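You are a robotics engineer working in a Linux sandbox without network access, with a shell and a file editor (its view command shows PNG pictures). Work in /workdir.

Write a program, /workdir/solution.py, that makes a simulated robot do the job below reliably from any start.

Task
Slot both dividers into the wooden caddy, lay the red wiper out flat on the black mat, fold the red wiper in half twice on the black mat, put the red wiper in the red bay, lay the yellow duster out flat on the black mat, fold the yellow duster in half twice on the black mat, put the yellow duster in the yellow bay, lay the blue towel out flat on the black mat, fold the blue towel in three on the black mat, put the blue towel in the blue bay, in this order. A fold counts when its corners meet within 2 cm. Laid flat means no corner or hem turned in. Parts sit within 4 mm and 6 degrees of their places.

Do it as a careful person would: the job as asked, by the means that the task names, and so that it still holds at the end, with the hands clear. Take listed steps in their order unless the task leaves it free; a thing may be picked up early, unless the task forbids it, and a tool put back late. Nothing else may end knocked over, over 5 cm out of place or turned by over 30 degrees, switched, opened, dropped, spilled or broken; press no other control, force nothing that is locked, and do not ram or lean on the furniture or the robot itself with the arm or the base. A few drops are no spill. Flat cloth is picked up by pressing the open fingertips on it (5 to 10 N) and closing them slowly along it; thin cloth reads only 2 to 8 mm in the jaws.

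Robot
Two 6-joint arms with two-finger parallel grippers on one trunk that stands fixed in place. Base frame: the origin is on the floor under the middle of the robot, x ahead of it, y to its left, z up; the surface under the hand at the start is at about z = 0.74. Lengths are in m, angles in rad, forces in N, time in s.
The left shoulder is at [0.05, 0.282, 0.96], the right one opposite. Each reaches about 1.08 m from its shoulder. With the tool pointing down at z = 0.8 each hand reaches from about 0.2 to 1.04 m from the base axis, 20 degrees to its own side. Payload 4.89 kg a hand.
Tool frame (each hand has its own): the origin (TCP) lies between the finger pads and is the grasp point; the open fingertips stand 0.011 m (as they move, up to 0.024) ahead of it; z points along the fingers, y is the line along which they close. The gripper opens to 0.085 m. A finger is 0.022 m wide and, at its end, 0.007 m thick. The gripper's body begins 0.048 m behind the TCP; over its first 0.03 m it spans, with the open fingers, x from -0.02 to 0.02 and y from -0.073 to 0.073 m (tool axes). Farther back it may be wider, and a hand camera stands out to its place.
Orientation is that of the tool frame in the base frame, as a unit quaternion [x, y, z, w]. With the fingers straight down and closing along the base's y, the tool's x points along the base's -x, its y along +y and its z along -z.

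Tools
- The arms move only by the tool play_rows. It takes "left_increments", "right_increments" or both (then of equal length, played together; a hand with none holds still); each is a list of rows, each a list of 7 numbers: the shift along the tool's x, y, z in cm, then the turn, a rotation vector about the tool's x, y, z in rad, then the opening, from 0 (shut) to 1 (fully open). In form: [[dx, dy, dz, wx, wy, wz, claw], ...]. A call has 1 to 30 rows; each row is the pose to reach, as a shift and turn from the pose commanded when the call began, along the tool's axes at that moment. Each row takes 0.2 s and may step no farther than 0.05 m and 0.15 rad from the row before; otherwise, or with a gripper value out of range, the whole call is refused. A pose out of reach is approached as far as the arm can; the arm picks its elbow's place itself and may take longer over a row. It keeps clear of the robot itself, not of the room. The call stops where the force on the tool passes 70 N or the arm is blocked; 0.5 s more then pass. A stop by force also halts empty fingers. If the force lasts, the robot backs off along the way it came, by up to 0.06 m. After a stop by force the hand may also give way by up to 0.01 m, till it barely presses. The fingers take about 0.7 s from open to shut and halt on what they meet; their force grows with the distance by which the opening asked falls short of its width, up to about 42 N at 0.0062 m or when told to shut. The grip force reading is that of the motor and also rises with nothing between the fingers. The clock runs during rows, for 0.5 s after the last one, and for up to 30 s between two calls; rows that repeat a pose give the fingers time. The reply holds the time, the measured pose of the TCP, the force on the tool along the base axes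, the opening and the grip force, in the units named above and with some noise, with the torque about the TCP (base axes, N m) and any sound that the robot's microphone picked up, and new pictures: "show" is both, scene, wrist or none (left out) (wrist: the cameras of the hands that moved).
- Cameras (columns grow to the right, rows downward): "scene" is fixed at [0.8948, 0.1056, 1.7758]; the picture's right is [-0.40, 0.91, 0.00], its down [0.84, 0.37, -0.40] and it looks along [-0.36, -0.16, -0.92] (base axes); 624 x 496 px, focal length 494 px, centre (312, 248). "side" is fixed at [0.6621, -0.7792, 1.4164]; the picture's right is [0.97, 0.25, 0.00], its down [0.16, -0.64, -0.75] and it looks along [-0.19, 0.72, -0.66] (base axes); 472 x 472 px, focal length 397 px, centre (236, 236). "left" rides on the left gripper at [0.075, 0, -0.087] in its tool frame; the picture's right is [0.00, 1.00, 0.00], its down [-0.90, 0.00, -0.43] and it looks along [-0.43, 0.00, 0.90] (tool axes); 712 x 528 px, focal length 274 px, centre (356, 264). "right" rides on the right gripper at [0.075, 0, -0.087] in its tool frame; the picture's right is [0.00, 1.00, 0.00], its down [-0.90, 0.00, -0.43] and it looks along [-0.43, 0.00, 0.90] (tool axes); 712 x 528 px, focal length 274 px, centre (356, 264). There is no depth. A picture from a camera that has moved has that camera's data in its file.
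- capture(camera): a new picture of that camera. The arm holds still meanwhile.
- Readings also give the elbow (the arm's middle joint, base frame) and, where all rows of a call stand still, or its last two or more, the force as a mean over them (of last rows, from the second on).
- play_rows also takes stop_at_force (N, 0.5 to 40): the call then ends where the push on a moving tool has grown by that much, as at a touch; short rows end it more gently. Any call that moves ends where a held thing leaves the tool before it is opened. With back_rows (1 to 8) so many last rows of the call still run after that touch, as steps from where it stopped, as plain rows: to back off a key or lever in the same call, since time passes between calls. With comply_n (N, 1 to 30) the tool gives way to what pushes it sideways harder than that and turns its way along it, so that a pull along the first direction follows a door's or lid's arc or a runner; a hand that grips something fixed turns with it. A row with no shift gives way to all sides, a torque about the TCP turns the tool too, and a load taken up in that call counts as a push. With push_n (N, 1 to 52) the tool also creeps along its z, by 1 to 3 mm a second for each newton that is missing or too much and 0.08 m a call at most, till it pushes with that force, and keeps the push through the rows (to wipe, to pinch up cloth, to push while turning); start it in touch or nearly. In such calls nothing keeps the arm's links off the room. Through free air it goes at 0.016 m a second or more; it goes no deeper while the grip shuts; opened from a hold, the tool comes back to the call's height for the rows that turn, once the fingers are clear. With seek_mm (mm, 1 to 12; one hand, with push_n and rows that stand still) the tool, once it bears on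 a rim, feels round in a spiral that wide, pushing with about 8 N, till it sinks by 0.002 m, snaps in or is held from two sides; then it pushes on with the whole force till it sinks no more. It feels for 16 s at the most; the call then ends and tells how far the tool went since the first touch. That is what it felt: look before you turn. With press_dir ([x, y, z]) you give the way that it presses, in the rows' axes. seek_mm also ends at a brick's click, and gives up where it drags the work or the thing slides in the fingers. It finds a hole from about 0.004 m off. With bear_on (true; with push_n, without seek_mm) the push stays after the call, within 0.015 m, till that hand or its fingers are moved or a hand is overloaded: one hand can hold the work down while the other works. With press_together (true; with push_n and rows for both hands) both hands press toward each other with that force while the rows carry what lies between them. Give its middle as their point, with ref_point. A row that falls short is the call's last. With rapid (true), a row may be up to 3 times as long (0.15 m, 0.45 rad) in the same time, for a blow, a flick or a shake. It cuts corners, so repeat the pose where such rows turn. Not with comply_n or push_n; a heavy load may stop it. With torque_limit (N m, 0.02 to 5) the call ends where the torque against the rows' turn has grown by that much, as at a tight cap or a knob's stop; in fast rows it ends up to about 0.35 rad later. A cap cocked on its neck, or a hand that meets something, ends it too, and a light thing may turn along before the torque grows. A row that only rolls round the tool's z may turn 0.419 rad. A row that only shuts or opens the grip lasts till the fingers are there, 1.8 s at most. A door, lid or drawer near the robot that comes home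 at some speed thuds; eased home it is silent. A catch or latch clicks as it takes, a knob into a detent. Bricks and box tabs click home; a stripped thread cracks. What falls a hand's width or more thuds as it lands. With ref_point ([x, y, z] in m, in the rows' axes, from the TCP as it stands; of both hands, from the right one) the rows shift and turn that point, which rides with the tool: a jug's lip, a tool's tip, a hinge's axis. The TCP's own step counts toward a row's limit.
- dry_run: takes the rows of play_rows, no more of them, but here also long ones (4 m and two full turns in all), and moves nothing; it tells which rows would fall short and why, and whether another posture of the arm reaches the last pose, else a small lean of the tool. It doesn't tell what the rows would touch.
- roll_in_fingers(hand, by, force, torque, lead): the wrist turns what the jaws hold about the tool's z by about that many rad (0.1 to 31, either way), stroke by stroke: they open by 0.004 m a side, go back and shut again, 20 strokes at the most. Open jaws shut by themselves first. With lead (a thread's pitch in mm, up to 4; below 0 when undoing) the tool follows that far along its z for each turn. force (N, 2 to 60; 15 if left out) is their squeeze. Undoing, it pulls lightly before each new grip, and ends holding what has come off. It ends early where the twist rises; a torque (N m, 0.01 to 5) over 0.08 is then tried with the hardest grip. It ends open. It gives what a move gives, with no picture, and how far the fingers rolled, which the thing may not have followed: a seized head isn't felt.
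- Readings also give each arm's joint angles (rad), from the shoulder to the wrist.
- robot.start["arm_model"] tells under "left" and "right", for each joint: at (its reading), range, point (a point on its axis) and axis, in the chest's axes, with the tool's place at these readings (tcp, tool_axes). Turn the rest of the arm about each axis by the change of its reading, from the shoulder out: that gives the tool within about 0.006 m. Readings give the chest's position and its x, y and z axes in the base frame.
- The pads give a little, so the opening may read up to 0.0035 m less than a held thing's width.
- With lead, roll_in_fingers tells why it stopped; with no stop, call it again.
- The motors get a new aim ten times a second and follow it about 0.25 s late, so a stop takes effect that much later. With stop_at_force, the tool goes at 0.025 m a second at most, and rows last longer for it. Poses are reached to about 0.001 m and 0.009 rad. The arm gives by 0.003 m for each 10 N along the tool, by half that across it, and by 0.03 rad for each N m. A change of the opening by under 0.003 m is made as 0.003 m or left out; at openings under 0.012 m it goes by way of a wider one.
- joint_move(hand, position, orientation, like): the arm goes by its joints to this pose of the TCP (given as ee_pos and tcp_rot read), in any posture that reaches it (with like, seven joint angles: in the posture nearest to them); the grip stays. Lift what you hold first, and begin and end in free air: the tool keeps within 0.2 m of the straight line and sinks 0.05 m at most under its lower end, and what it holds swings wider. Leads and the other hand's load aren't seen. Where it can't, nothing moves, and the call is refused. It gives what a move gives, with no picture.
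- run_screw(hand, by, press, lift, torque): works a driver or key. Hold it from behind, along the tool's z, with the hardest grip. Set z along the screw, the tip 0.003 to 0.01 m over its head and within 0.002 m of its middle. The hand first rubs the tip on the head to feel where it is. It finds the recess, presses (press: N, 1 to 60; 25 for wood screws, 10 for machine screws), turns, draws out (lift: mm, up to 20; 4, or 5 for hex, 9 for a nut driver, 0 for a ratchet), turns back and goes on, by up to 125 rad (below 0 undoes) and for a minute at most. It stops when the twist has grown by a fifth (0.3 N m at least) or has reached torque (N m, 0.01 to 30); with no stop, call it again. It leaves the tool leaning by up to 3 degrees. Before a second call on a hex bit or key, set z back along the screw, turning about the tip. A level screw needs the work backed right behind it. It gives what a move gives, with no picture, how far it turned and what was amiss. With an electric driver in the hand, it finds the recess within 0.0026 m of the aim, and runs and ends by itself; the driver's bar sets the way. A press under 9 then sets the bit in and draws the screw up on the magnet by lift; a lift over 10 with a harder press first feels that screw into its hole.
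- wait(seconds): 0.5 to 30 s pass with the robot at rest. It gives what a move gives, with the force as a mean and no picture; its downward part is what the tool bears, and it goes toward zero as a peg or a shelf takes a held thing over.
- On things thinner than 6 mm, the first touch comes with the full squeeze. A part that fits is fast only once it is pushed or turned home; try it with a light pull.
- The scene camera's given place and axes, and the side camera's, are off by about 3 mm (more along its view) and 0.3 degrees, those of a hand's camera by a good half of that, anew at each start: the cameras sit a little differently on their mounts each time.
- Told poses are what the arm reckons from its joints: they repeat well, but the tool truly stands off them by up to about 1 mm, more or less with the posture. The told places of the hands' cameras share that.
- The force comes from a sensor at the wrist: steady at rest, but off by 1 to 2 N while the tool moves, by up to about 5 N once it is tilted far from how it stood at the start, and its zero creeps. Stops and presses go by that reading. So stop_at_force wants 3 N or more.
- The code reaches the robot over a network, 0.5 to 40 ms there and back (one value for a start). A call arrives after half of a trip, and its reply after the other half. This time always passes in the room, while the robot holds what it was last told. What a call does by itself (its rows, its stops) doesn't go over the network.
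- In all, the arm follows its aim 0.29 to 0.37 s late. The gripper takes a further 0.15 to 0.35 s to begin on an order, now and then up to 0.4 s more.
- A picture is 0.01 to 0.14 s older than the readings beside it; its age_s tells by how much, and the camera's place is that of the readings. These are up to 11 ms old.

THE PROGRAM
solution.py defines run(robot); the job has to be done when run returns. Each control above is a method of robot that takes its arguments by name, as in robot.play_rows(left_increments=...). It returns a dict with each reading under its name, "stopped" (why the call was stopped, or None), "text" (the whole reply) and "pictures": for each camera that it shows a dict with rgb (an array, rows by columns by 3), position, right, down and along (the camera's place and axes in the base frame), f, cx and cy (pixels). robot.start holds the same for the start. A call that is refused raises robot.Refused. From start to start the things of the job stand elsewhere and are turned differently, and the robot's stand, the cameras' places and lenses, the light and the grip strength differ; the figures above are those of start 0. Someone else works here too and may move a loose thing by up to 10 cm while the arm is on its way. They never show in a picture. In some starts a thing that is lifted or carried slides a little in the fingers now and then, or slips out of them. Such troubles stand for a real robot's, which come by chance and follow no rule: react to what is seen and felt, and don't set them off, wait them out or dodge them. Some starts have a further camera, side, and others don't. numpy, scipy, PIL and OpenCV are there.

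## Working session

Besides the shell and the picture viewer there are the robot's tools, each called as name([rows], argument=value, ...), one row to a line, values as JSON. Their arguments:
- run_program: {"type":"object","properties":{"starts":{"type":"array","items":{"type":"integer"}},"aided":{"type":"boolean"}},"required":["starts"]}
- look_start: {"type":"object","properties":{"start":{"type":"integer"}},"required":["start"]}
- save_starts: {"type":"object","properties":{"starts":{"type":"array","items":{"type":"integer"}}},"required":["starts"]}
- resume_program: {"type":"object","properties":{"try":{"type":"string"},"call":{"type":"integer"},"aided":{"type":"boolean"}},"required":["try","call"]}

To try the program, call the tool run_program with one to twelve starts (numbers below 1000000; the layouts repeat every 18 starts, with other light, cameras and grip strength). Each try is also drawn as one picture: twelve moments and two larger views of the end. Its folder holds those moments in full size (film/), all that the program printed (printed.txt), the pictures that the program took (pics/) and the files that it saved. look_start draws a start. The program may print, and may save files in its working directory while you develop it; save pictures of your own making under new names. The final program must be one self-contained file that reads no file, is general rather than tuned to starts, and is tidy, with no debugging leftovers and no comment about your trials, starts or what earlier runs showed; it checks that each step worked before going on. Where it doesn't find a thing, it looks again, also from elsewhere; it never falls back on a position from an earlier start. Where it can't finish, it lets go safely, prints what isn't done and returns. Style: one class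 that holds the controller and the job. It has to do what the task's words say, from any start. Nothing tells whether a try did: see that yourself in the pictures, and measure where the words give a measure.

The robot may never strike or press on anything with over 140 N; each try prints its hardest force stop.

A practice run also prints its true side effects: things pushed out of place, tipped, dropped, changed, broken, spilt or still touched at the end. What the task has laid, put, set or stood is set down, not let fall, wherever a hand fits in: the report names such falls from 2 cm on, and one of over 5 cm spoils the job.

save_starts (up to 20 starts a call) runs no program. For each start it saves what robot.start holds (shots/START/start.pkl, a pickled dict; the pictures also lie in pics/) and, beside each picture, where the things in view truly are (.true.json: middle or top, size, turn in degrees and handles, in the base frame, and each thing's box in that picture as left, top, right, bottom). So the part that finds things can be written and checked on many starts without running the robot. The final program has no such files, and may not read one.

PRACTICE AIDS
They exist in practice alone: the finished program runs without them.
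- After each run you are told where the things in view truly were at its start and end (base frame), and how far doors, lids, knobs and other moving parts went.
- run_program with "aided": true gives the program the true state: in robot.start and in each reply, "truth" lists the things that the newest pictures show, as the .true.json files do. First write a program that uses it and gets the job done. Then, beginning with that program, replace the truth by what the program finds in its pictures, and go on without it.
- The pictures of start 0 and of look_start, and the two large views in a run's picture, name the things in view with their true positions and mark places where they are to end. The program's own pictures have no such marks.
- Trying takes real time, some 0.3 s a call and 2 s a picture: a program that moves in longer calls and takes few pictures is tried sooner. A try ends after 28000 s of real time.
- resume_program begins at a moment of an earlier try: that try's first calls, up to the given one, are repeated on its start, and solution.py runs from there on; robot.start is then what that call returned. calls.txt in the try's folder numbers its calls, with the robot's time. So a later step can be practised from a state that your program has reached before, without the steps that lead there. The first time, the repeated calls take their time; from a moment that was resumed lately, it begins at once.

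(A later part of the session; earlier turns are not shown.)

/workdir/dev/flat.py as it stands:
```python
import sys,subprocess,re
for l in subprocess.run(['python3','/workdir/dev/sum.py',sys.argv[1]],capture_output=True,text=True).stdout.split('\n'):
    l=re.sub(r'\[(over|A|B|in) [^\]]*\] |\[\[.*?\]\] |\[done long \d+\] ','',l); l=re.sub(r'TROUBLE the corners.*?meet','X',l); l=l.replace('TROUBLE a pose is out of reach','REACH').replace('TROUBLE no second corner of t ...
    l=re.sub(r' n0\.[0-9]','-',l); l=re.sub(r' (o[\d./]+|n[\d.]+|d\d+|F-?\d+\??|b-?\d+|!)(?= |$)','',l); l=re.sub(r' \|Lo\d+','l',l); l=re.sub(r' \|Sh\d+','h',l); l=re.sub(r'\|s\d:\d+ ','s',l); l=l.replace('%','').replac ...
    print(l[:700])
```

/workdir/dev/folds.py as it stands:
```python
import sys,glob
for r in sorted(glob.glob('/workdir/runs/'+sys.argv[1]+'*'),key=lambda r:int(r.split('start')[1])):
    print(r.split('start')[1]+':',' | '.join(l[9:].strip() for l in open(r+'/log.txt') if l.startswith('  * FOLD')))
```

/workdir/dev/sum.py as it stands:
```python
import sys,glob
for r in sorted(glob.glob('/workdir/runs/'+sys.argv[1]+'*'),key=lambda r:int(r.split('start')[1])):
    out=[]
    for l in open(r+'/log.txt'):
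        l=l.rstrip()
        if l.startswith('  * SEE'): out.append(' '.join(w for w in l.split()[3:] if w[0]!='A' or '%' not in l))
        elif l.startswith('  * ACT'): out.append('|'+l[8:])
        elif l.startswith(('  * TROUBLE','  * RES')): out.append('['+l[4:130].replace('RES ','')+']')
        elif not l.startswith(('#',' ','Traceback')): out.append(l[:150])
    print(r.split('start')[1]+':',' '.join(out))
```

run_program(starts=[0,1,3,5,7,9,10,11,12,13,15,17], aided=true)

```text
start 0: the program ran to its end; ended at 702 s after 387 calls; force stops 0; side effects: none; picture: runs/119_start0/film.png
truly, at the start (base frame, m): long divider middle [0.747, -0.226, 0.772], turned -93.0 degrees; short divider middle [0.707, -0.224, 0.772], turned -93.0 degrees; red wiper middle [0.679, 0.157, 0.757], its own corners [[0.66, 0.254, 0.741], [0.626, 0.16, 0.741], [0.69, 0.133, 0.756], [0.663, 0.202, 0.76]], 22% lying open; black mat top [0.412, 0.125, 0.744], turned -90.0 degrees; red bay top [0.372, -0.155, 0.746], turned -90.0 degrees; yellow duster middle [0.84, 0.041, 0.757], its own corners [[0.856, 0.148, 0.744], [0.843, 0.069, 0.741], [0.777, -0.064, 0.741], [0.908, 0.047, 0.741]], 27% lying open; yellow bay top [0.562, -0.155, 0.746], turned -90.0 degrees; blue towel middle [0.606, 0.414, 0.757], its own corners [[0.647, 0.501, 0.741], [0.653, 0.398, 0.741], [0.601, 0.326, 0.741], [0.5, 0.364, 0.741]], 27% lying open; blue bay top [0.467, -0.31, 0.746], turned -90.0 degrees; wooden caddy middle [0.467, -0.225, 0.762], turned -90.0 degrees; divider rest middle [0.727, -0.225, 0.752], turned -93.0 degrees; red scrap tray middle [0.627, 0.565, 0.756], turned -90.0 degrees
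truly, at the end (base frame, m): long divider middle [0.747, -0.226, 0.772], turned -93.0 degrees; short divider middle [0.707, -0.224, 0.772], turned -93.0 degrees; red wiper middle [0.677, 0.157, 0.755], its own corners [[0.663, 0.254, 0.741], [0.624, 0.159, 0.741], [0.687, 0.135, 0.741], [0.668, 0.204, 0.755]], 23% lying open; black mat top [0.412, 0.125, 0.744], turned -90.0 degrees; red bay top [0.372, -0.155, 0.746], turned -90.0 degrees; yellow duster middle [0.546, -0.157, 0.749], its own corners [[0.485, -0.217, 0.754], [0.492, -0.223, 0.747], [0.496, -0.222, 0.747], [0.496, -0.214, 0.767]], 26% lying open; yellow bay top [0.562, -0.156, 0.746], turned -90.0 degrees; blue towel middle [0.448, -0.302, 0.753], its own corners [[0.538, -0.242, 0.751], [0.55, -0.345, 0.748], [0.329, -0.356, 0.757], [0.327, -0.258, 0.747]], 32% lying open; blue bay top [0.467, -0.311, 0.746], turned -90.0 degrees; divider rest middle [0.727, -0.225, 0.752], turned -93.0 degrees; wooden caddy middle [0.467, -0.225, 0.762], turned -90.0 degrees; red scrap tray middle [0.627, 0.565, 0.756], turned -90.0 degrees; blue impeller middle [0.577, 0.69, 0.758], turned -78.0 degrees; short stitching lock middle [0.622, -0.54, 0.748], turned -96.0 degrees; cracked impeller middle [0.687, 0.69, 0.758], turned -90.0 degrees; long stitching lock middle [0.752, -0.54, 0.748], turned -87.0 degrees

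start 1: the program ran to its end; ended at 621 s after 369 calls; force stops 0; side effects: none; picture: runs/119_start1/film.png
truly, at the start (base frame, m): long divider middle [0.806, -0.235, 0.772], turned -95.0 degrees; short divider middle [0.766, -0.232, 0.772], turned -95.0 degrees; red wiper middle [0.73, -0.007, 0.757], its own corners [[0.682, 0.086, 0.741], [0.691, -0.011, 0.741], [0.792, -0.046, 0.741], [0.757, 0.059, 0.741]], 25% lying open; black mat top [0.462, 0.025, 0.744], turned -90.0 degrees; red bay top [0.422, -0.255, 0.746], turned -90.0 degrees; yellow duster middle [0.959, 0.036, 0.754], its own corners [[0.949, 0.148, 0.745], [0.959, 0.052, 0.741], [0.945, -0.09, 0.741], [1.03, 0.049, 0.741]], 26% lying open; yellow bay top [0.612, -0.255, 0.746], turned -90.0 degrees; blue towel middle [0.72, 0.284, 0.754], its own corners [[0.732, 0.382, 0.741], [0.773, 0.289, 0.741], [0.73, 0.195, 0.741], [0.595, 0.231, 0.741]], 33% lying open; blue bay top [0.517, -0.41, 0.746], turned -90.0 degrees; wooden caddy middle [0.517, -0.325, 0.762], turned -90.0 degrees; divider rest middle [0.786, -0.234, 0.752], turned -95.0 degrees
truly, at the end (base frame, m): long divider middle [0.806, -0.235, 0.772], turned -94.0 degrees; short divider middle [0.766, -0.232, 0.772], turned -95.0 degrees; red wiper middle [0.726, -0.007, 0.754], its own corners [[0.677, 0.085, 0.741], [0.692, -0.012, 0.741], [0.791, -0.046, 0.741], [0.769, 0.057, 0.741]], 25% lying open; black mat top [0.462, 0.025, 0.744], turned -90.0 degrees; red bay top [0.422, -0.255, 0.746], turned -90.0 degrees; yellow duster middle [0.463, 0.025, 0.746], its own corners [[0.341, 0.144, 0.745], [0.587, 0.15, 0.745], [0.585, -0.098, 0.749], [0.347, -0.098, 0.757]], 92% lying open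; yellow bay top [0.612, -0.255, 0.746], turned -90.0 degrees; blue towel middle [0.72, 0.284, 0.754], its own corners [[0.732, 0.382, 0.741], [0.773, 0.289, 0.741], [0.73, 0.195, 0.741], [0.595, 0.231, 0.741]], 33% lying open; blue bay top [0.517, -0.41, 0.746], turned -90.0 degrees; wooden caddy middle [0.517, -0.325, 0.762], turned -90.0 degrees; divider rest middle [0.786, -0.233, 0.752], turned -95.0 degrees; short stitching lock middle [0.672, -0.64, 0.748], turned -96.0 degrees
trouble: the corners of the yellow cloth do not meet

start 3: the program ran to its end; ended at 700 s after 403 calls; force stops 0; side effects: none; picture: runs/119_start3/film.png
truly, at the start (base frame, m): long divider middle [0.759, -0.328, 0.772], turned -72.0 degrees; short divider middle [0.721, -0.34, 0.772], turned -72.0 degrees; red wiper middle [0.678, 0.01, 0.754], its own corners [[0.61, 0.095, 0.741], [0.616, 0.013, 0.741], [0.701, -0.025, 0.741], [0.677, 0.074, 0.745]], 30% lying open; black mat top [0.412, 0.025, 0.744], turned -90.0 degrees; red bay top [0.372, -0.255, 0.746], turned -90.0 degrees; yellow duster middle [0.821, 0.035, 0.753], its own corners [[0.815, 0.149, 0.743], [0.803, 0.058, 0.74], [0.768, -0.093, 0.741], [0.904, 0.06, 0.741]], 32% lying open; yellow bay top [0.562, -0.255, 0.746], turned -90.0 degrees; blue towel middle [0.629, 0.283, 0.758], its own corners [[0.653, 0.384, 0.741], [0.683, 0.272, 0.741], [0.654, 0.191, 0.741], [0.504, 0.235, 0.741]], 33% lying open; blue bay top [0.467, -0.41, 0.746], turned -90.0 degrees; wooden caddy middle [0.467, -0.325, 0.762], turned -90.0 degrees; divider rest middle [0.74, -0.334, 0.752], turned -72.0 degrees; red scrap tray middle [0.627, 0.465, 0.756], turned -90.0 degrees
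truly, at the end (base frame, m): long divider middle [0.759, -0.328, 0.772], turned -72.0 degrees; short divider middle [0.721, -0.34, 0.772], turned -72.0 degrees; red wiper middle [0.674, 0.009, 0.752], its own corners [[0.59, 0.083, 0.741], [0.617, 0.01, 0.741], [0.7, -0.025, 0.741], [0.677, 0.075, 0.741]], 31% lying open; black mat top [0.412, 0.025, 0.744], turned -90.0 degrees; red bay top [0.372, -0.255, 0.746], turned -90.0 degrees; yellow duster middle [0.468, 0.002, 0.748], its own corners [[0.419, -0.063, 0.745], [0.411, -0.057, 0.746], [0.411, -0.064, 0.747], [0.417, -0.063, 0.75]], 26% lying open; yellow bay top [0.562, -0.255, 0.746], turned -90.0 degrees; blue towel middle [0.463, -0.407, 0.754], its own corners [[0.551, -0.466, 0.75], [0.562, -0.367, 0.748], [0.334, -0.371, 0.749], [0.36, -0.447, 0.76]], 30% lying open; blue bay top [0.467, -0.41, 0.746], turned -90.0 degrees; red scrap tray middle [0.627, 0.465, 0.756], turned -90.0 degrees; wooden caddy middle [0.467, -0.325, 0.762], turned -90.0 degrees; blue impeller middle [0.577, 0.59, 0.758], turned -78.0 degrees; divider rest middle [0.74, -0.334, 0.752], turned -72.0 degrees; cracked impeller middle [0.687, 0.59, 0.758], turned -90.0 degrees

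start 5: the program ran to its end; ended at 623 s after 348 calls; force stops 0; side effects: wp towel is still touched; picture: runs/119_start5/film.png
truly, at the start (base frame, m): long divider middle [0.761, -0.22, 0.772], turned -88.0 degrees; short divider middle [0.721, -0.221, 0.772], turned -88.0 degrees; red wiper middle [0.653, 0.142, 0.754], its own corners [[0.596, 0.221, 0.741], [0.612, 0.161, 0.741], [0.692, 0.138, 0.763], [0.605, 0.202, 0.748]], 25% lying open; black mat top [0.412, 0.125, 0.744], turned -90.0 degrees; red bay top [0.372, -0.155, 0.746], turned -90.0 degrees; yellow duster middle [0.87, 0.131, 0.754], its own corners [[0.867, 0.245, 0.743], [0.844, 0.157, 0.74], [0.877, -0.004, 0.741], [0.867, 0.17, 0.76]], 21% lying open; yellow bay top [0.562, -0.155, 0.746], turned -90.0 degrees; blue towel middle [0.619, 0.416, 0.759], its own corners [[0.63, 0.484, 0.744], [0.669, 0.4, 0.741], [0.603, 0.33, 0.741], [0.506, 0.376, 0.741]], 27% lying open; blue bay top [0.467, -0.31, 0.746], turned -90.0 degrees; divider rest middle [0.741, -0.221, 0.752], turned -88.0 degrees; wooden caddy middle [0.467, -0.225, 0.762], turned -90.0 degrees; red scrap tray middle [0.627, 0.565, 0.756], turned -90.0 degrees
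truly, at the end (base frame, m): long divider middle [0.761, -0.22, 0.772], turned -88.0 degrees; short divider middle [0.721, -0.221, 0.772], turned -88.0 degrees; red wiper middle [0.355, -0.154, 0.75], its own corners [[0.292, -0.217, 0.75], [0.293, -0.212, 0.748], [0.302, -0.214, 0.747], [0.299, -0.218, 0.758]], 27% lying open; black mat top [0.412, 0.125, 0.744], turned -90.0 degrees; red bay top [0.372, -0.155, 0.746], turned -90.0 degrees; yellow duster middle [0.87, 0.131, 0.754], its own corners [[0.867, 0.245, 0.743], [0.844, 0.157, 0.74], [0.877, -0.004, 0.741], [0.867, 0.17, 0.76]], 21% lying open; yellow bay top [0.562, -0.155, 0.746], turned -90.0 degrees; blue towel middle [0.405, 0.148, 0.746], its own corners [[0.302, -0.006, 0.746], [0.547, 0.042, 0.757], [0.513, 0.26, 0.758], [0.263, 0.206, 0.747]], 90% lying open; blue bay top [0.467, -0.31, 0.746], turned -90.0 degrees; wooden caddy middle [0.467, -0.225, 0.762], turned -90.0 degrees

start 7: the program ran to its end; ended at 622 s after 358 calls; force stops 0; side effects: wp towel is still touched; picture: runs/119_start7/film.png
truly, at the start (base frame, m): long divider middle [0.693, -0.311, 0.772], turned -100.0 degrees; short divider middle [0.654, -0.304, 0.772], turned -100.0 degrees; red wiper middle [0.625, -0.038, 0.756], its own corners [[0.586, 0.06, 0.76], [0.564, -0.022, 0.741], [0.666, -0.074, 0.741], [0.629, 0.037, 0.743]], 24% lying open; black mat top [0.362, -0.025, 0.744], turned -90.0 degrees; red bay top [0.322, -0.305, 0.746], turned -90.0 degrees; yellow duster middle [0.802, -0.02, 0.753], its own corners [[0.811, 0.097, 0.741], [0.782, 0.007, 0.74], [0.746, -0.125, 0.741], [0.829, 0.009, 0.778]], 23% lying open; yellow bay top [0.512, -0.305, 0.746], turned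 -90.0 degrees; blue towel middle [0.586, 0.245, 0.757], its own corners [[0.622, 0.317, 0.741], [0.583, 0.241, 0.741], [0.557, 0.151, 0.741], [0.473, 0.203, 0.741]], 27% lying open; blue bay top [0.417, -0.46, 0.746], turned -90.0 degrees; divider rest middle [0.673, -0.307, 0.752], turned -100.0 degrees; wooden caddy middle [0.417, -0.375, 0.762], turned -90.0 degrees
truly, at the end (base frame, m): long divider middle [0.693, -0.311, 0.772], turned -100.0 degrees; short divider middle [0.654, -0.304, 0.772], turned -100.0 degrees; red wiper middle [0.618, -0.042, 0.753], its own corners [[0.546, 0.04, 0.742], [0.564, -0.017, 0.741], [0.665, -0.076, 0.741], [0.615, 0.033, 0.743]], 26% lying open; black mat top [0.362, -0.025, 0.744], turned -90.0 degrees; red bay top [0.322, -0.305, 0.746], turned -90.0 degrees; yellow duster middle [0.492, -0.306, 0.749], its own corners [[0.431, -0.368, 0.748], [0.429, -0.364, 0.749], [0.434, -0.37, 0.749], [0.436, -0.367, 0.747]], 26% lying open; yellow bay top [0.512, -0.305, 0.746], turned -90.0 degrees; blue towel middle [0.611, -0.14, 0.934], its own corners [[0.6, -0.185, 1.094], [0.595, -0.163, 0.888], [0.64, -0.087, 0.769], [0.558, -0.136, 0.887]], 11% lying open; blue bay top [0.417, -0.46, 0.746], turned -90.0 degrees; divider rest middle [0.673, -0.307, 0.752], turned -100.0 degrees; wooden caddy middle [0.417, -0.375, 0.762], turned -90.0 degrees

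start 9: the program ran to its end; ended at 620 s after 344 calls; force stops 0; side effects: none; picture: runs/119_start9/film.png
truly, at the start (base frame, m): long divider middle [0.884, -0.261, 0.772], turned -75.0 degrees; short divider middle [0.845, -0.272, 0.772], turned -75.0 degrees; red wiper middle [0.755, 0.108, 0.756], its own corners [[0.705, 0.199, 0.759], [0.694, 0.117, 0.741], [0.8, 0.088, 0.741], [0.738, 0.187, 0.745]], 21% lying open; black mat top [0.512, 0.075, 0.744], turned -90.0 degrees; red bay top [0.472, -0.205, 0.746], turned -90.0 degrees; yellow duster middle [0.954, 0.109, 0.756], its own corners [[0.992, 0.213, 0.743], [0.954, 0.131, 0.74], [0.879, 0.003, 0.741], [0.961, 0.138, 0.777]], 23% lying open; yellow bay top [0.662, -0.205, 0.746], turned -90.0 degrees; blue towel middle [0.748, 0.371, 0.756], its own corners [[0.781, 0.459, 0.741], [0.807, 0.351, 0.742], [0.753, 0.256, 0.744], [0.641, 0.367, 0.741]], 29% lying open; blue bay top [0.567, -0.36, 0.746], turned -90.0 degrees; wooden caddy middle [0.567, -0.275, 0.762], turned -90.0 degrees; red scrap tray middle [0.727, 0.515, 0.756], turned -90.0 degrees; divider rest middle [0.864, -0.267, 0.752], turned -75.0 degrees
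truly, at the end (base frame, m): long divider middle [0.884, -0.261, 0.772], turned -75.0 degrees; short divider middle [0.845, -0.272, 0.772], turned -75.0 degrees; red wiper middle [0.75, 0.107, 0.753], its own corners [[0.682, 0.185, 0.747], [0.693, 0.117, 0.741], [0.8, 0.096, 0.741], [0.735, 0.189, 0.744]], 21% lying open; black mat top [0.512, 0.075, 0.744], turned -90.0 degrees; red bay top [0.472, -0.205, 0.746], turned -90.0 degrees; yellow duster middle [0.52, 0.093, 0.747], its own corners [[0.647, -0.025, 0.746], [0.638, 0.216, 0.745], [0.406, 0.221, 0.745], [0.396, -0.03, 0.745]], 92% lying open; yellow bay top [0.662, -0.205, 0.746], turned -90.0 degrees; blue towel middle [0.571, -0.355, 0.754], its own corners [[0.673, -0.409, 0.751], [0.672, -0.315, 0.747], [0.441, -0.315, 0.748], [0.454, -0.39, 0.759]], 32% lying open; blue bay top [0.567, -0.36, 0.746], turned -90.0 degrees; wooden caddy middle [0.567, -0.275, 0.762], turned -90.0 degrees; red scrap tray middle [0.727, 0.515, 0.756], turned -90.0 degrees; divider rest middle [0.864, -0.267, 0.752], turned -75.0 degrees

start 10: the program ran to its end; ended at 699 s after 394 calls; force stops 0; side effects: none; picture: runs/119_start10/film.png
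truly, at the start (base frame, m): long divider middle [0.824, -0.187, 0.772], turned -87.0 degrees; short divider middle [0.784, -0.189, 0.772], turned -87.0 degrees; red wiper middle [0.691, 0.103, 0.755], its own corners [[0.633, 0.182, 0.741], [0.649, 0.122, 0.741], [0.756, 0.089, 0.741], [0.638, 0.173, 0.743]], 25% lying open; black mat top [0.462, 0.075, 0.744], turned -90.0 degrees; red bay top [0.422, -0.205, 0.746], turned -90.0 degrees; yellow duster middle [0.893, 0.055, 0.755], its own corners [[0.861, 0.163, 0.744], [0.881, 0.072, 0.74], [0.953, -0.043, 0.741], [0.931, 0.116, 0.741]], 30% lying open; yellow bay top [0.612, -0.205, 0.746], turned -90.0 degrees; blue towel middle [0.706, 0.364, 0.757], its own corners [[0.775, 0.449, 0.741], [0.777, 0.36, 0.741], [0.701, 0.284, 0.741], [0.582, 0.348, 0.741]], 29% lying open; blue bay top [0.517, -0.36, 0.746], turned -90.0 degrees; wooden caddy middle [0.517, -0.275, 0.762], turned -90.0 degrees; red scrap tray middle [0.677, 0.515, 0.756], turned -90.0 degrees; divider rest middle [0.804, -0.188, 0.752], turned -87.0 degrees; cracked impeller middle [0.737, 0.64, 0.758], turned -90.0 degrees; blue impeller middle [0.627, 0.64, 0.758], turned -78.0 degrees
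truly, at the end (base frame, m): long divider middle [0.824, -0.187, 0.772], turned -87.0 degrees; short divider middle [0.784, -0.189, 0.772], turned -87.0 degrees; red wiper middle [0.407, -0.208, 0.75], its own corners [[0.352, -0.273, 0.747], [0.349, -0.266, 0.754], [0.345, -0.269, 0.752], [0.346, -0.269, 0.749]], 26% lying open; black mat top [0.462, 0.075, 0.744], turned -90.0 degrees; red bay top [0.422, -0.205, 0.746], turned -90.0 degrees; yellow duster middle [0.608, -0.209, 0.75], its own corners [[0.543, -0.267, 0.758], [0.555, -0.268, 0.748], [0.566, -0.262, 0.746], [0.548, -0.267, 0.763]], 25% lying open; yellow bay top [0.612, -0.206, 0.746], turned -90.0 degrees; blue towel middle [0.509, -0.359, 0.75], its own corners [[0.571, -0.311, 0.747], [0.649, -0.392, 0.747], [0.376, -0.414, 0.747], [0.374, -0.314, 0.749]], 39% lying open; blue bay top [0.517, -0.36, 0.746], turned -90.0 degrees; wooden caddy middle [0.517, -0.275, 0.762], turned -90.0 degrees; red scrap tray middle [0.677, 0.515, 0.756], turned -90.0 degrees; blue impeller middle [0.627, 0.64, 0.758], turned -78.0 degrees; cracked impeller middle [0.737, 0.64, 0.758], turned -90.0 degrees

start 11: the program ran to its end; ended at 621 s after 361 calls; force stops 0; side effects: none; picture: runs/119_start11/film.png
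truly, at the start (base frame, m): long divider middle [0.863, -0.236, 0.772], turned -90.0 degrees; short divider middle [0.823, -0.236, 0.772], turned -90.0 degrees; red wiper middle [0.771, 0.062, 0.756], its own corners [[0.714, 0.152, 0.755], [0.718, 0.065, 0.741], [0.816, 0.028, 0.741], [0.743, 0.114, 0.764]], 23% lying open; black mat top [0.512, 0.075, 0.744], turned -90.0 degrees; red bay top [0.472, -0.205, 0.746], turned -90.0 degrees; yellow duster middle [0.967, 0.075, 0.756], its own corners [[0.954, 0.179, 0.741], [0.952, 0.088, 0.741], [0.941, -0.056, 0.741], [1.036, 0.113, 0.741]], 29% lying open; yellow bay top [0.662, -0.205, 0.746], turned -90.0 degrees; blue towel middle [0.729, 0.341, 0.755], its own corners [[0.731, 0.412, 0.748], [0.772, 0.351, 0.742], [0.783, 0.266, 0.741], [0.625, 0.291, 0.741]], 27% lying open; blue bay top [0.567, -0.36, 0.746], turned -90.0 degrees; wooden caddy middle [0.567, -0.275, 0.762], turned -90.0 degrees; divider rest middle [0.843, -0.236, 0.752], turned -90.0 degrees; short stitching lock middle [0.722, -0.59, 0.748], turned -96.0 degrees; red scrap tray middle [0.727, 0.515, 0.756], turned -90.0 degrees
truly, at the end (base frame, m): long divider middle [0.863, -0.236, 0.772], turned -90.0 degrees; short divider middle [0.823, -0.236, 0.772], turned -90.0 degrees; red wiper middle [0.454, -0.208, 0.75], its own corners [[0.399, -0.272, 0.747], [0.392, -0.269, 0.751], [0.392, -0.27, 0.753], [0.394, -0.264, 0.755]], 26% lying open; black mat top [0.512, 0.075, 0.744], turned -90.0 degrees; red bay top [0.472, -0.205, 0.746], turned -90.0 degrees; yellow duster middle [0.967, 0.075, 0.756], its own corners [[0.954, 0.179, 0.741], [0.952, 0.088, 0.741], [0.941, -0.056, 0.741], [1.036, 0.113, 0.741]], 29% lying open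; yellow bay top [0.662, -0.205, 0.746], turned -90.0 degrees; blue towel middle [0.508, 0.074, 0.746], its own corners [[0.376, -0.049, 0.747], [0.63, -0.062, 0.745], [0.632, 0.201, 0.758], [0.387, 0.213, 0.746]], 98% lying open; blue bay top [0.567, -0.36, 0.746], turned -90.0 degrees; wooden caddy middle [0.567, -0.275, 0.762], turned -90.0 degrees

start 12: the program ran to its end; ended at 702 s after 389 calls; force stops 0; side effects: none; picture: runs/119_start12/film.png
truly, at the start (base frame, m): long divider middle [0.894, -0.311, 0.772], turned -85.0 degrees; short divider middle [0.854, -0.314, 0.772], turned -85.0 degrees; red wiper middle [0.779, 0.057, 0.755], its own corners [[0.745, 0.157, 0.758], [0.713, 0.073, 0.744], [0.814, 0.018, 0.741], [0.806, 0.132, 0.758]], 29% lying open; black mat top [0.512, 0.025, 0.744], turned -90.0 degrees; red bay top [0.472, -0.255, 0.746], turned -90.0 degrees; yellow duster middle [0.934, 0.006, 0.755], its own corners [[0.964, 0.114, 0.741], [0.929, 0.026, 0.74], [0.859, -0.106, 0.741], [1.011, 0.005, 0.741]], 28% lying open; yellow bay top [0.662, -0.255, 0.746], turned -90.0 degrees; blue towel middle [0.756, 0.301, 0.759], its own corners [[0.778, 0.377, 0.741], [0.798, 0.293, 0.741], [0.74, 0.211, 0.741], [0.64, 0.267, 0.741]], 26% lying open; blue bay top [0.567, -0.41, 0.746], turned -90.0 degrees; wooden caddy middle [0.567, -0.325, 0.762], turned -90.0 degrees; divider rest middle [0.874, -0.313, 0.752], turned -85.0 degrees; short stitching lock middle [0.722, -0.64, 0.748], turned -96.0 degrees; red scrap tray middle [0.727, 0.465, 0.756], turned -90.0 degrees
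truly, at the end (base frame, m): long divider middle [0.894, -0.311, 0.772], turned -85.0 degrees; short divider middle [0.854, -0.314, 0.772], turned -85.0 degrees; red wiper middle [0.559, 0.007, 0.748], its own corners [[0.506, -0.062, 0.751], [0.51, -0.04, 0.75], [0.506, -0.052, 0.745], [0.505, -0.06, 0.757]], 27% lying open; black mat top [0.512, 0.025, 0.744], turned -90.0 degrees; red bay top [0.472, -0.255, 0.746], turned -90.0 degrees; yellow duster middle [0.644, -0.256, 0.749], its own corners [[0.589, -0.319, 0.747], [0.581, -0.316, 0.748], [0.582, -0.314, 0.749], [0.585, -0.313, 0.75]], 25% lying open; yellow bay top [0.662, -0.255, 0.746], turned -90.0 degrees; blue towel middle [0.578, -0.406, 0.754], its own corners [[0.592, -0.364, 0.747], [0.682, -0.446, 0.747], [0.461, -0.459, 0.758], [0.445, -0.379, 0.75]], 31% lying open; blue bay top [0.567, -0.41, 0.746], turned -90.0 degrees; red scrap tray middle [0.727, 0.465, 0.756], turned -90.0 degrees; blue impeller middle [0.677, 0.59, 0.758], turned -78.0 degrees; wooden caddy middle [0.567, -0.325, 0.762], turned -90.0 degrees; cracked impeller middle [0.787, 0.59, 0.758], turned -90.0 degrees; divider rest middle [0.874, -0.313, 0.752], turned -85.0 degrees

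start 13: the program ran to its end; ended at 700 s after 391 calls; force stops 0; side effects: none; picture: runs/119_start13/film.png
truly, at the start (base frame, m): long divider middle [0.814, -0.199, 0.772], turned -106.0 degrees; short divider middle [0.776, -0.188, 0.772], turned -106.0 degrees; red wiper middle [0.714, 0.115, 0.757], its own corners [[0.705, 0.214, 0.757], [0.666, 0.129, 0.741], [0.761, 0.063, 0.741], [0.705, 0.186, 0.771]], 22% lying open; black mat top [0.462, 0.125, 0.744], turned -90.0 degrees; red bay top [0.422, -0.155, 0.746], turned -90.0 degrees; yellow duster middle [0.938, 0.138, 0.755], its own corners [[0.928, 0.249, 0.741], [0.933, 0.16, 0.74], [0.888, 0.014, 0.741], [1.014, 0.172, 0.741]], 31% lying open; yellow bay top [0.612, -0.155, 0.746], turned -90.0 degrees; blue towel middle [0.704, 0.37, 0.755], its own corners [[0.75, 0.463, 0.741], [0.742, 0.341, 0.741], [0.7, 0.274, 0.743], [0.719, 0.409, 0.774]], 25% lying open; blue bay top [0.517, -0.31, 0.746], turned -90.0 degrees; wooden caddy middle [0.517, -0.225, 0.762], turned -90.0 degrees; divider rest middle [0.795, -0.194, 0.752], turned -106.0 degrees; red scrap tray middle [0.677, 0.565, 0.756], turned -90.0 degrees; blue impeller middle [0.627, 0.69, 0.758], turned -78.0 degrees; short stitching lock middle [0.672, -0.54, 0.748], turned -96.0 degrees; cracked impeller middle [0.737, 0.69, 0.758], turned -90.0 degrees
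truly, at the end (base frame, m): long divider middle [0.814, -0.199, 0.772], turned -106.0 degrees; short divider middle [0.776, -0.188, 0.772], turned -106.0 degrees; red wiper middle [0.513, 0.107, 0.749], its own corners [[0.457, 0.051, 0.745], [0.447, 0.056, 0.745], [0.448, 0.048, 0.747], [0.45, 0.048, 0.749]], 26% lying open; black mat top [0.462, 0.125, 0.744], turned -90.0 degrees; red bay top [0.422, -0.156, 0.746], turned -90.0 degrees; yellow duster middle [0.593, -0.157, 0.749], its own corners [[0.542, -0.224, 0.747], [0.53, -0.215, 0.747], [0.532, -0.214, 0.751], [0.535, -0.217, 0.752]], 26% lying open; yellow bay top [0.612, -0.156, 0.746], turned -90.0 degrees; blue towel middle [0.511, -0.305, 0.754], its own corners [[0.633, -0.34, 0.747], [0.561, -0.261, 0.747], [0.386, -0.247, 0.747], [0.408, -0.376, 0.75]], 38% lying open; blue bay top [0.517, -0.311, 0.746], turned -90.0 degrees; wooden caddy middle [0.517, -0.225, 0.762], turned -90.0 degrees; divider rest middle [0.795, -0.194, 0.752], turned -106.0 degrees; red scrap tray middle [0.677, 0.565, 0.756], turned -90.0 degrees

start 15: the program ran to its end; ended at 621 s after 346 calls; force stops 0; side effects: wp wiper is still touched; picture: runs/119_start15/film.png
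truly, at the start (base frame, m): long divider middle [0.793, -0.229, 0.772], turned -92.0 degrees; short divider middle [0.753, -0.228, 0.772], turned -92.0 degrees; red wiper middle [0.727, 0.124, 0.761], its own corners [[0.665, 0.208, 0.743], [0.676, 0.13, 0.743], [0.775, 0.105, 0.741], [0.733, 0.18, 0.76]], 20% lying open; black mat top [0.462, 0.075, 0.744], turned -90.0 degrees; red bay top [0.422, -0.205, 0.746], turned -90.0 degrees; yellow duster middle [0.897, 0.102, 0.757], its own corners [[0.878, 0.208, 0.742], [0.885, 0.116, 0.74], [0.927, -0.027, 0.744], [0.898, 0.158, 0.771]], 20% lying open; yellow bay top [0.612, -0.205, 0.746], turned -90.0 degrees; blue towel middle [0.677, 0.322, 0.755], its own corners [[0.695, 0.39, 0.742], [0.727, 0.312, 0.741], [0.661, 0.234, 0.741], [0.554, 0.298, 0.741]], 27% lying open; blue bay top [0.517, -0.36, 0.746], turned -90.0 degrees; divider rest middle [0.773, -0.229, 0.752], turned -92.0 degrees; wooden caddy middle [0.517, -0.275, 0.762], turned -90.0 degrees; short stitching lock middle [0.672, -0.59, 0.748], turned -96.0 degrees; long stitching lock middle [0.802, -0.59, 0.748], turned -87.0 degrees; red scrap tray middle [0.677, 0.515, 0.756], turned -90.0 degrees
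truly, at the end (base frame, m): long divider middle [0.793, -0.229, 0.772], turned -92.0 degrees; short divider middle [0.753, -0.228, 0.772], turned -92.0 degrees; red wiper middle [0.459, 0.09, 0.747], its own corners [[0.333, -0.013, 0.745], [0.584, -0.03, 0.745], [0.576, 0.224, 0.745], [0.347, 0.189, 0.745]], 89% lying open; black mat top [0.462, 0.075, 0.744], turned -90.0 degrees; red bay top [0.422, -0.205, 0.746], turned -90.0 degrees; yellow duster middle [0.603, -0.206, 0.749], its own corners [[0.54, -0.262, 0.751], [0.541, -0.266, 0.747], [0.551, -0.269, 0.747], [0.543, -0.261, 0.753]], 26% lying open; yellow bay top [0.612, -0.205, 0.746], turned -90.0 degrees; blue towel middle [0.488, -0.362, 0.754], its own corners [[0.468, -0.382, 0.747], [0.614, -0.41, 0.757], [0.366, -0.374, 0.749], [0.353, -0.422, 0.747]], 39% lying open; blue bay top [0.517, -0.36, 0.746], turned -90.0 degrees; wooden caddy middle [0.517, -0.275, 0.762], turned -90.0 degrees

start 17: the program ran to its end; ended at 685 s after 405 calls; force stops 0; side effects: wp duster is still touched; picture: runs/119_start17/film.png
truly, at the start (base frame, m): long divider middle [0.754, -0.154, 0.772], turned -110.0 degrees; short divider middle [0.717, -0.141, 0.772], turned -110.0 degrees; red wiper middle [0.683, 0.217, 0.758], its own corners [[0.639, 0.307, 0.758], [0.635, 0.213, 0.741], [0.721, 0.196, 0.741], [0.661, 0.285, 0.748]], 20% lying open; black mat top [0.412, 0.175, 0.744], turned -90.0 degrees; red bay top [0.372, -0.105, 0.746], turned -90.0 degrees; yellow duster middle [0.912, 0.21, 0.753], its own corners [[0.871, 0.312, 0.741], [0.905, 0.226, 0.74], [0.951, 0.083, 0.741], [0.953, 0.276, 0.741]], 31% lying open; yellow bay top [0.562, -0.105, 0.746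], turned -90.0 degrees; blue towel middle [0.669, 0.463, 0.756], its own corners [[0.7, 0.544, 0.741], [0.724, 0.439, 0.741], [0.664, 0.376, 0.741], [0.562, 0.444, 0.743]], 25% lying open; blue bay top [0.467, -0.26, 0.746], turned -90.0 degrees; wooden caddy middle [0.467, -0.175, 0.762], turned -90.0 degrees; divider rest middle [0.735, -0.147, 0.752], turned -110.0 degrees; red scrap tray middle [0.627, 0.615, 0.756], turned -90.0 degrees; blue impeller middle [0.577, 0.74, 0.758], turned -78.0 degrees; cracked impeller middle [0.687, 0.74, 0.758], turned -90.0 degrees
truly, at the end (base frame, m): long divider middle [0.754, -0.154, 0.772], turned -110.0 degrees; short divider middle [0.717, -0.141, 0.772], turned -110.0 degrees; red wiper middle [0.353, -0.108, 0.75], its own corners [[0.301, -0.173, 0.752], [0.292, -0.169, 0.751], [0.289, -0.167, 0.757], [0.302, -0.159, 0.769]], 27% lying open; black mat top [0.412, 0.175, 0.744], turned -90.0 degrees; red bay top [0.372, -0.106, 0.746], turned -90.0 degrees; yellow duster middle [0.596, 0.035, 0.985], its own corners [[0.6, -0.103, 1.101], [0.599, -0.065, 0.848], [0.55, 0.125, 0.873], [0.586, 0.077, 1.056]], 10% lying open; yellow bay top [0.562, -0.106, 0.746], turned -90.0 degrees; blue towel middle [0.452, -0.256, 0.753], its own corners [[0.326, -0.217, 0.747], [0.341, -0.31, 0.765], [0.553, -0.304, 0.747], [0.471, -0.216, 0.747]], 31% lying open; blue bay top [0.467, -0.261, 0.746], turned -90.0 degrees; divider rest middle [0.735, -0.147, 0.752], turned -110.0 degrees; wooden caddy middle [0.467, -0.175, 0.762], turned -90.0 degrees
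```

```bash
cd /workdir; python3 dev/folds.py 119; python3 dev/flat.py 119
```

```text
0: V1b | 46 47 | down -58,135 45,135 59,-133 -46,-138 h22 | Q285/102/279/105 a7 o2.8/2.4 -54,135 46,137 54,-136 -46,-137 h13 | air -80,-52 -73,43 74,41 80,-33 | down -98,-58 -106,45 101,54 103,-42 h42 | BAY o4.4 -102,-58 -114,45 107,56 109,-42 h36 | V2y | air L-1,8 R-5,4 | down L-1,8 R-3,1 h19 | Q255/126/256/127 a2 o2.4/2.0 d233 F2 L-1,8 R-4,1 h16 | air 4,-1 5,0 2,-2 -10,3 | down -6,4 0,4 7,-2 -2,-5 =21 h34 | Q125/129/132/129 a3 o2.0 o2.8 -6,4 0,4 8,-2 -2,-6 =22 h20 | air 2,0 6,2 4,-1 -12,0 | down 0,4 -4,3 7,-2 -4,-5 =22 h23
1: V2y | air L0,0 R0,1 | down L0,1 R1,0 h20 | Q258/126/253/127 a2 o2.3/2.0 d234 F2 L0,1 R0,-1 h8 | air 12,-31 -12,36 -14,45 12,-50 | down 44,-24 5,36 -45,-66 -4,54 =126 h31 | Q123/142/164/170 a33 o1.6 o1.6 48,-24 4,38 -44,-70 -7,54 =129 h31
3: V0b | 48 47 | down 59,131 -44,140 -58,-135 44,-136 h21 | Q283/106/278/99 a5 o2.8/2.8 56,134 -47,138 -56,-136 46,-137 h9 | air -82,52 -75,-48 90,-34 67,30 | down -97,46 -97,-42 110,-40 85,36 h35 | BAY o6.3 -99,53 -110,-46 118,-42 92,34 h40 | V1y | air L-1,5 R-1,-3 | down L-2,4 R2,-2 h19 | Q258/126/255/128 a2 o2.1/2.4 d233 F2 L-2,5 R1,-2 h10 | air -2,3 3,-3 4,-1 -5,2 | down -4,1 4,-5 4,2 -3,1 =10 h34 | Q125/132/129/130 a2 o2.1 o2.8 -4,1 4,-5 4,2 -2,1 =10 h14
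5: V2r | air L1,0 R2,2 | down L2,1 R3,1 h19 | Q257/127/256/128 a2 o2.7/2.3 d233 F2 L2,2 R2,1 h8 | air 2,4 3,-2 -1,-4 -5,2 | down -5,-4 3,-2 2,4 -1,2 =11 h35 | Q128/131/132/132 a3 o3.6 o3.6 4,-3 -6,-5 3,5 0,3 =14 h16 | air 2,4 4,-5 -2,-1 -6,3 | down -5,-1 3,-3 4,2 -2,3 =13 h22 | BAY o2.7 -6,-1 4,-3 4,2 -2,3 =13 h18
7: V0y | air L3,2 R0,1 | down L3,3 R0,2 h20 | Q255/127/257/126 a2 o2.0/2.0 d234 F3 L3,3 R0,1 h8 | air 2,2 2,-5 -4,6 -1,-2 | down -5,-2 0,2 4,-4 0,4 =9 h34 | Q125/130/130/131 a3 o3.2 o2.8 -4,-2 0,2 4,-4 0,3 =8 h14 | air 4,3 0,-2 -8,5 4,-7 | down -4,0 2,1 4,-3 -2,3 =8 h21 | BAY o2.4 -4,0 2,1 4,-3 -2,3 =8 h15
9: V2b | 45 46 | down 45,138 -57,134 -44,-139 57,-132 h21 | Q284/107/282/99 a5 o2.4/2.8 44,138 -56,133 -44,-139 56,-133 h14 | air -77,54 -75,-44 85,-40 66,32 | down -100,48 -100,-35 105,-45 94,32 h32 | BAY o5.6 -113,52 -112,-42 119,-42 106,33 h35
10: V3y | air L2,2 R4,2 | down L3,3 R1,0 h18 | Q257/129/255/127 a2 o1.9/2.4 d239 F2 L2,3 R2,0 h9 | air 6,0 0,-3 -5,2 -2,2 | down 6,2 -1,-2 -8,2 2,0 =14 h32 | Q126/132/133/128 a7 o1.9 o2.4 11,0 -6,0 -14,2 8,-2 =25 h21 | air 6,2 2,-7 -5,-1 -4,7 | down -13,-4 -2,2 10,1 5,1 =26 h33 | BAY o2.9 -13,-4 -2,2 10,1 5,1 =26 h20 | V0b | 46 41 | down -39,141 43,131 50,-138 -53,-134 h23 | Q279/107/285/93 a9 o2.9/2.9 -40,141 44,132 50,-139 -52,-133 h20 | air -62,-43 -82,32 70,48 76,-36 | down -69,-42 -113,25 91,59 92,-41 h36 | BAY o5.6 -78,-47 -156,34 116,56 118,-44 h24 | V1r | air L-1,2 R0,0 | down L3,0 R3,0 h19 | Q257/130/258/127 a2 o2.9/2.9 d234 F2 L3,1 R3,-1 h8 | air -2,4 -1,-3 0,1 3,-1 | down -6,3 1,0 3,-1 3,-3 =12 h33 | Q127/131/125/131 a4 o2.9 o4.0 -6,4 1,0 3,-2 1,-2 =11 h27 | air -1,5 -3,-6 0,1 4,0 | down -4,4 2,0 3,0 -1,-3 =11 h23
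11: V0r | air L-2,1 R2,-3 | down L1,0 R1,0 h19 | Q254/127/261/129 a3 o2.5/2.5 d234 F2 L1,0 R1,1 h9 | air -3,2 3,0 2,2 -1,-3 | down -8,3 2,-1 2,1 4,-4 =15 h33 | Q126/131/130/132 a3 o2.5 o4.7 -8,3 3,-1 3,0 3,-3 =14 h16 | air -2,2 4,-2 1,4 -3,-5 | down -4,4 2,0 2,0 0,-4 =12 h22 | BAY o3.7 -5,3 2,0 2,1 0,-5 =12 h20
12: V1b | 47 46 | down -50,137 52,134 51,-136 -54,-135 h21 | Q282/103/280/103 a5 o3.0/3.0 -48,138 53,136 49,-138 -53,-136 h8 | air -61,-52 -81,41 61,41 81,-29 | down -57,-51 -105,34 74,48 89,-32 h36 | BAY o5.2 -47,-48 -137,34 84,47 100,-33 h40 | V2y | air L0,3 R2,-7 | down L0,2 R-2,7 h19 | Q256/126/255/126 a2 o1.9/2.2 d237 F1 L0,1 R-2,5 h8 | air 1,0 4,0 -1,1 -4,0 | down -3,2 2,-1 3,-2 -1,0 =7 h35 | Q124/130/131/130 a3 o3.3 o3.0 -3,2 1,0 3,-1 0,-1 =7 h14 | air 2,0 4,0 0,0 -6,-2 | down -5,4 3,0 2,-2 -1,-2 =9 h21 | BAY o2.2 -5,4 3,0 2,-2 -1,-2 =9 h15 | V3r | air L3,-4 R17,8 | down L0,-4 R13,10 h19 | Q255/128/255/128 a2 o2.2/3.0 d233 F3 L0,-3 R12,10 h10 | air 0,8 -4,-10 2,1 1,2 | down 1,-1 -3,-13 1,9 2,6 =22 h33 | Q126/132/134/131 a4 o3.0 o5.6 1,-2 -3,-14 1,8 2,6 =22 h16
13: V2y | air L1,0 R2,-2 | down L1,-3 R0,1 h19 | Q257/129/256/126 a3 o2.0/2.0 d234 F2 L1,-3 R0,0 h8 | air 1,2 4,1 -2,-3 -2,-1 | down -1,-2 3,0 0,0 -1,2 =8 h34 | Q124/130/130/130 a3 o2.0 o2.7 -1,0 3,0 0,0 -1,2 =7 h20 | air 1,4 5,-2 -2,0 -5,-1 | down -8,6 5,-2 3,-4 0,0 =16 h23 | BAY o2.4 -7,6 5,-2 3,-4 0,0 =15 h23 | V3b | 46 45 | down 44,136 -56,135 -46,-138 58,-132 h22 | Q285/106/277/101 a5 o2.7/2.4 45,136 -54,136 -47,-138 56,-134 h15 | air -81,36 -66,-55 96,-29 52,48 | down -99,38 -73,-46 97,-60 76,69 h39 | BAY o7.1 -136,34 -64,-45 111,-59 89,70 h38 | V0r | air L-1,0 R0,-4 | down L1,0 R3,0 h19 | Q259/129/257/128 a3 o2.7/2.7 d235 F2 L0,0 R2,0 h9 | air -3,3 4,-1 1,0 -2,-2 | down -7,0 3,-5 2,3 1,2 =11 h33
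15: V0b | 46 49 | down -46,141 58,130 46,-139 -58,-133 h20 | Q282/104/281/104 a5 o2.8/2.3 -44,142 58,132 44,-140 -58,-134 h13 | air -34,-38 -102,5 56,13 80,19 | down -22,-12 -143,6 76,-22 89,26 h36 | BAY o10.3 -18,-15 -164,13 84,-23 97,25 h35 | V1y | air L-2,-6 R5,-2 | down L-2,-3 R4,-2 h19 | Q255/130/254/126 a3 o1.6/2.1 d234 F2 L-2,-3 R4,-3 h9 | air 2,-2 3,1 -6,6 2,-5 | down 1,2 -14,4 7,-1 7,-6 =24 h30 | Q125/126/134/131 a4 o2.1 o3.2 1,3 -14,4 7,-1 6,-5 =22 h19 | air 2,0 3,1 -3,-1 -3,0 | down -7,4 3,2 4,-2 1,-4 =14 h28 | BAY o2.8 3,2 -7,4 4,-2 1,-4 =14 h19
17: V2r | air L-3,10 R-1,0 | down L-4,8 R1,-1 h19 | Q256/130/259/128 a5 o2.0/2.0 d233 F2 L-4,8 R1,-2 h19 | air -3,4 4,2 7,-2 -8,-2 | down 6,-2 9,-1 -12,11 -2,-7 =25 h36 | Q120/125/138/133 a9 o3.2 o3.5 6,-2 8,-1 -12,10 -2,-7 =25 h23 | air -4,10 6,2 8,-2 -8,-10 | down 4,2 -5,6 7,0 -6,-8 =23 h25 | BAY o3.2 4,2 -5,6 7,0 -7,-8 =23 h25 | V3b | 48 48 | down -53,-137 50,-136 54,136 -52,138 h20 | Q283/103/279/104 a4 o2.9/2.9 -53,-137 50,-136 53,136 -51,138 h8 | air 84,-35 64,42 -92,43 -56,-50 | down 91,-44 75,48 -113,44 -53,-50 h40 | BAY o7.2 97,-45 82,48 -130,42 -48,-46 h35
0: 27 Sh 57 P60 Sh 50 Sh 86 P98 s99 s100 [flat 285] 41 [stowed 360] 27 Slh 43 Sh 88 P91 P96 s97 s99 [flat 593] 53 26
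1: 26 Sll-hh 41 Slh-h 55 Sh 69 P97 s98 s98 s98 s99 [flat 425] 52 31 [X] 31 Slh 88 P92 s3:18
3: 33 Sh 79 P98 P98 s100 [flat 157] 42 [stowed 231] 32 Sh-h-hllh 96 s97 s97 s97 s98 s97 s97 P95 s97 s98 s98 s97 s99 s99 [flat 613] 53 26
5: 25 Sl-lh 95 s100 s100 [flat 162] 52 27 [stowed 277] 27 Sh 79 P97 s99 s97 s97 s100 s100 s97 P98 s99 s96 s100 s99 s100 P100 Sh
7: 23 Sh 97 s98 s99 s100 [flat 127] 52 27 [stowed 237] 27 Sh 91 P92 s89 P87 P88 Sh 87 P81 P74 Sh-h-h-l
9: 29 Sh 81 P89 s90 s90 P88 P89 s89 s91 Sh-h 70 P97 s98 s99 [flat 360] 42 [stowed 438] 23 Sh 43 Slh 68 P92 s0:16
10: 30 Sh 60 P91 s94 s99 s99 [flat 155] 52 27 [stowed 268] 29 Sh 88 P99 s100 [flat 361] 40 [stowed 436] 27 Slh 67 P98 s100 s99 [flat 587] 53 26
11: 23 Sh 62 P83 P98 s97 s98 [flat 169] 51 26 [stowed 287] 27 Sh-h 75 P96 P94 Sh-h-hh-h 99 P98 s2:11
12: 26 Sh 99 P99 s100 [flat 118] 41 [stowed 194] 28 Sh 97 s97 s98 [flat 274] 51 25 [stowed 384] 32 Sh 100 s95 s95 s95 s99 s100 P98 s98 s99 s97 s100 s100 [flat 606] 51 27
13: 31 Sh-h 94 s97 s97 s5:-2 97 s99 [flat 161] 53 25 [stowed 274] 25 Sh 63 P98 s99 s99 [flat 390] 42 [stowed 466] 24 Slh 60 P95 s98 s100 [flat 618] 53
15: 27 Sh 78 P98 s100 s100 [flat 136] 42 [stowed 212] 20 Sh 68 P96 s98 s98 [flat 335] 52 26 [stowed 446] 25 Slh 43 Sh 91 P
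17: 20 Slh 59 S 59 Slh 43 Sh 71 Sh 96 s97 s99 [flat 361] 50 26 [stowed 470] 25 Sh 81 P100 s100 [flat 572] 41 [stowed 646] 31 Sh
```

```bash
cd /workdir; cat dev/ff.py
```

```text
import glob,cv2,numpy as np,re,sys
# ff.py runglob regex cols w crop
I=[]; cols,w,cr=map(int,sys.argv[3:6])
for r in sorted(glob.glob('/workdir/runs/'+sys.argv[1]),key=lambda r:(r[14:17],int(r.split('start')[1]))):
    n=0
    for l in open(r+'/log.txt').read().split('\n'):
        m=re.match(r'#(\d+)',l)
        if m: n=int(m[1])
        if re.search(sys.argv[2],l):
            im=cv2.imread(f'{r}/f{n:03d}.jpg')
            if im is None: continue
            c=cv2.resize(im[cr:661-cr,cr:661-cr],(w,w),interpolation=cv2.INTER_AREA); cv2.putText(c,r.split('start')[1]+f':{n} '+' '.join(l.split()[-2:]),(4,18),0,.55,(0,255,0),1,cv2.LINE_AA); I.append(c)
I+=[I[0]*0]*(-len(I)%cols)
cv2.imwrite('/workdir/dev/m.png',np.vstack([np.hstack(I[i:i+cols]) for i in range(0,len(I),cols)]))
```

```bash
cd /workdir; python3 dev/ff.py '119_*' 'FOLD (Q2[78].*/(9|10)[0-9]/|BAY o[0-9.]+ [-0-9, ]+ h)' 4 400 0
```

```text
(no output)
```

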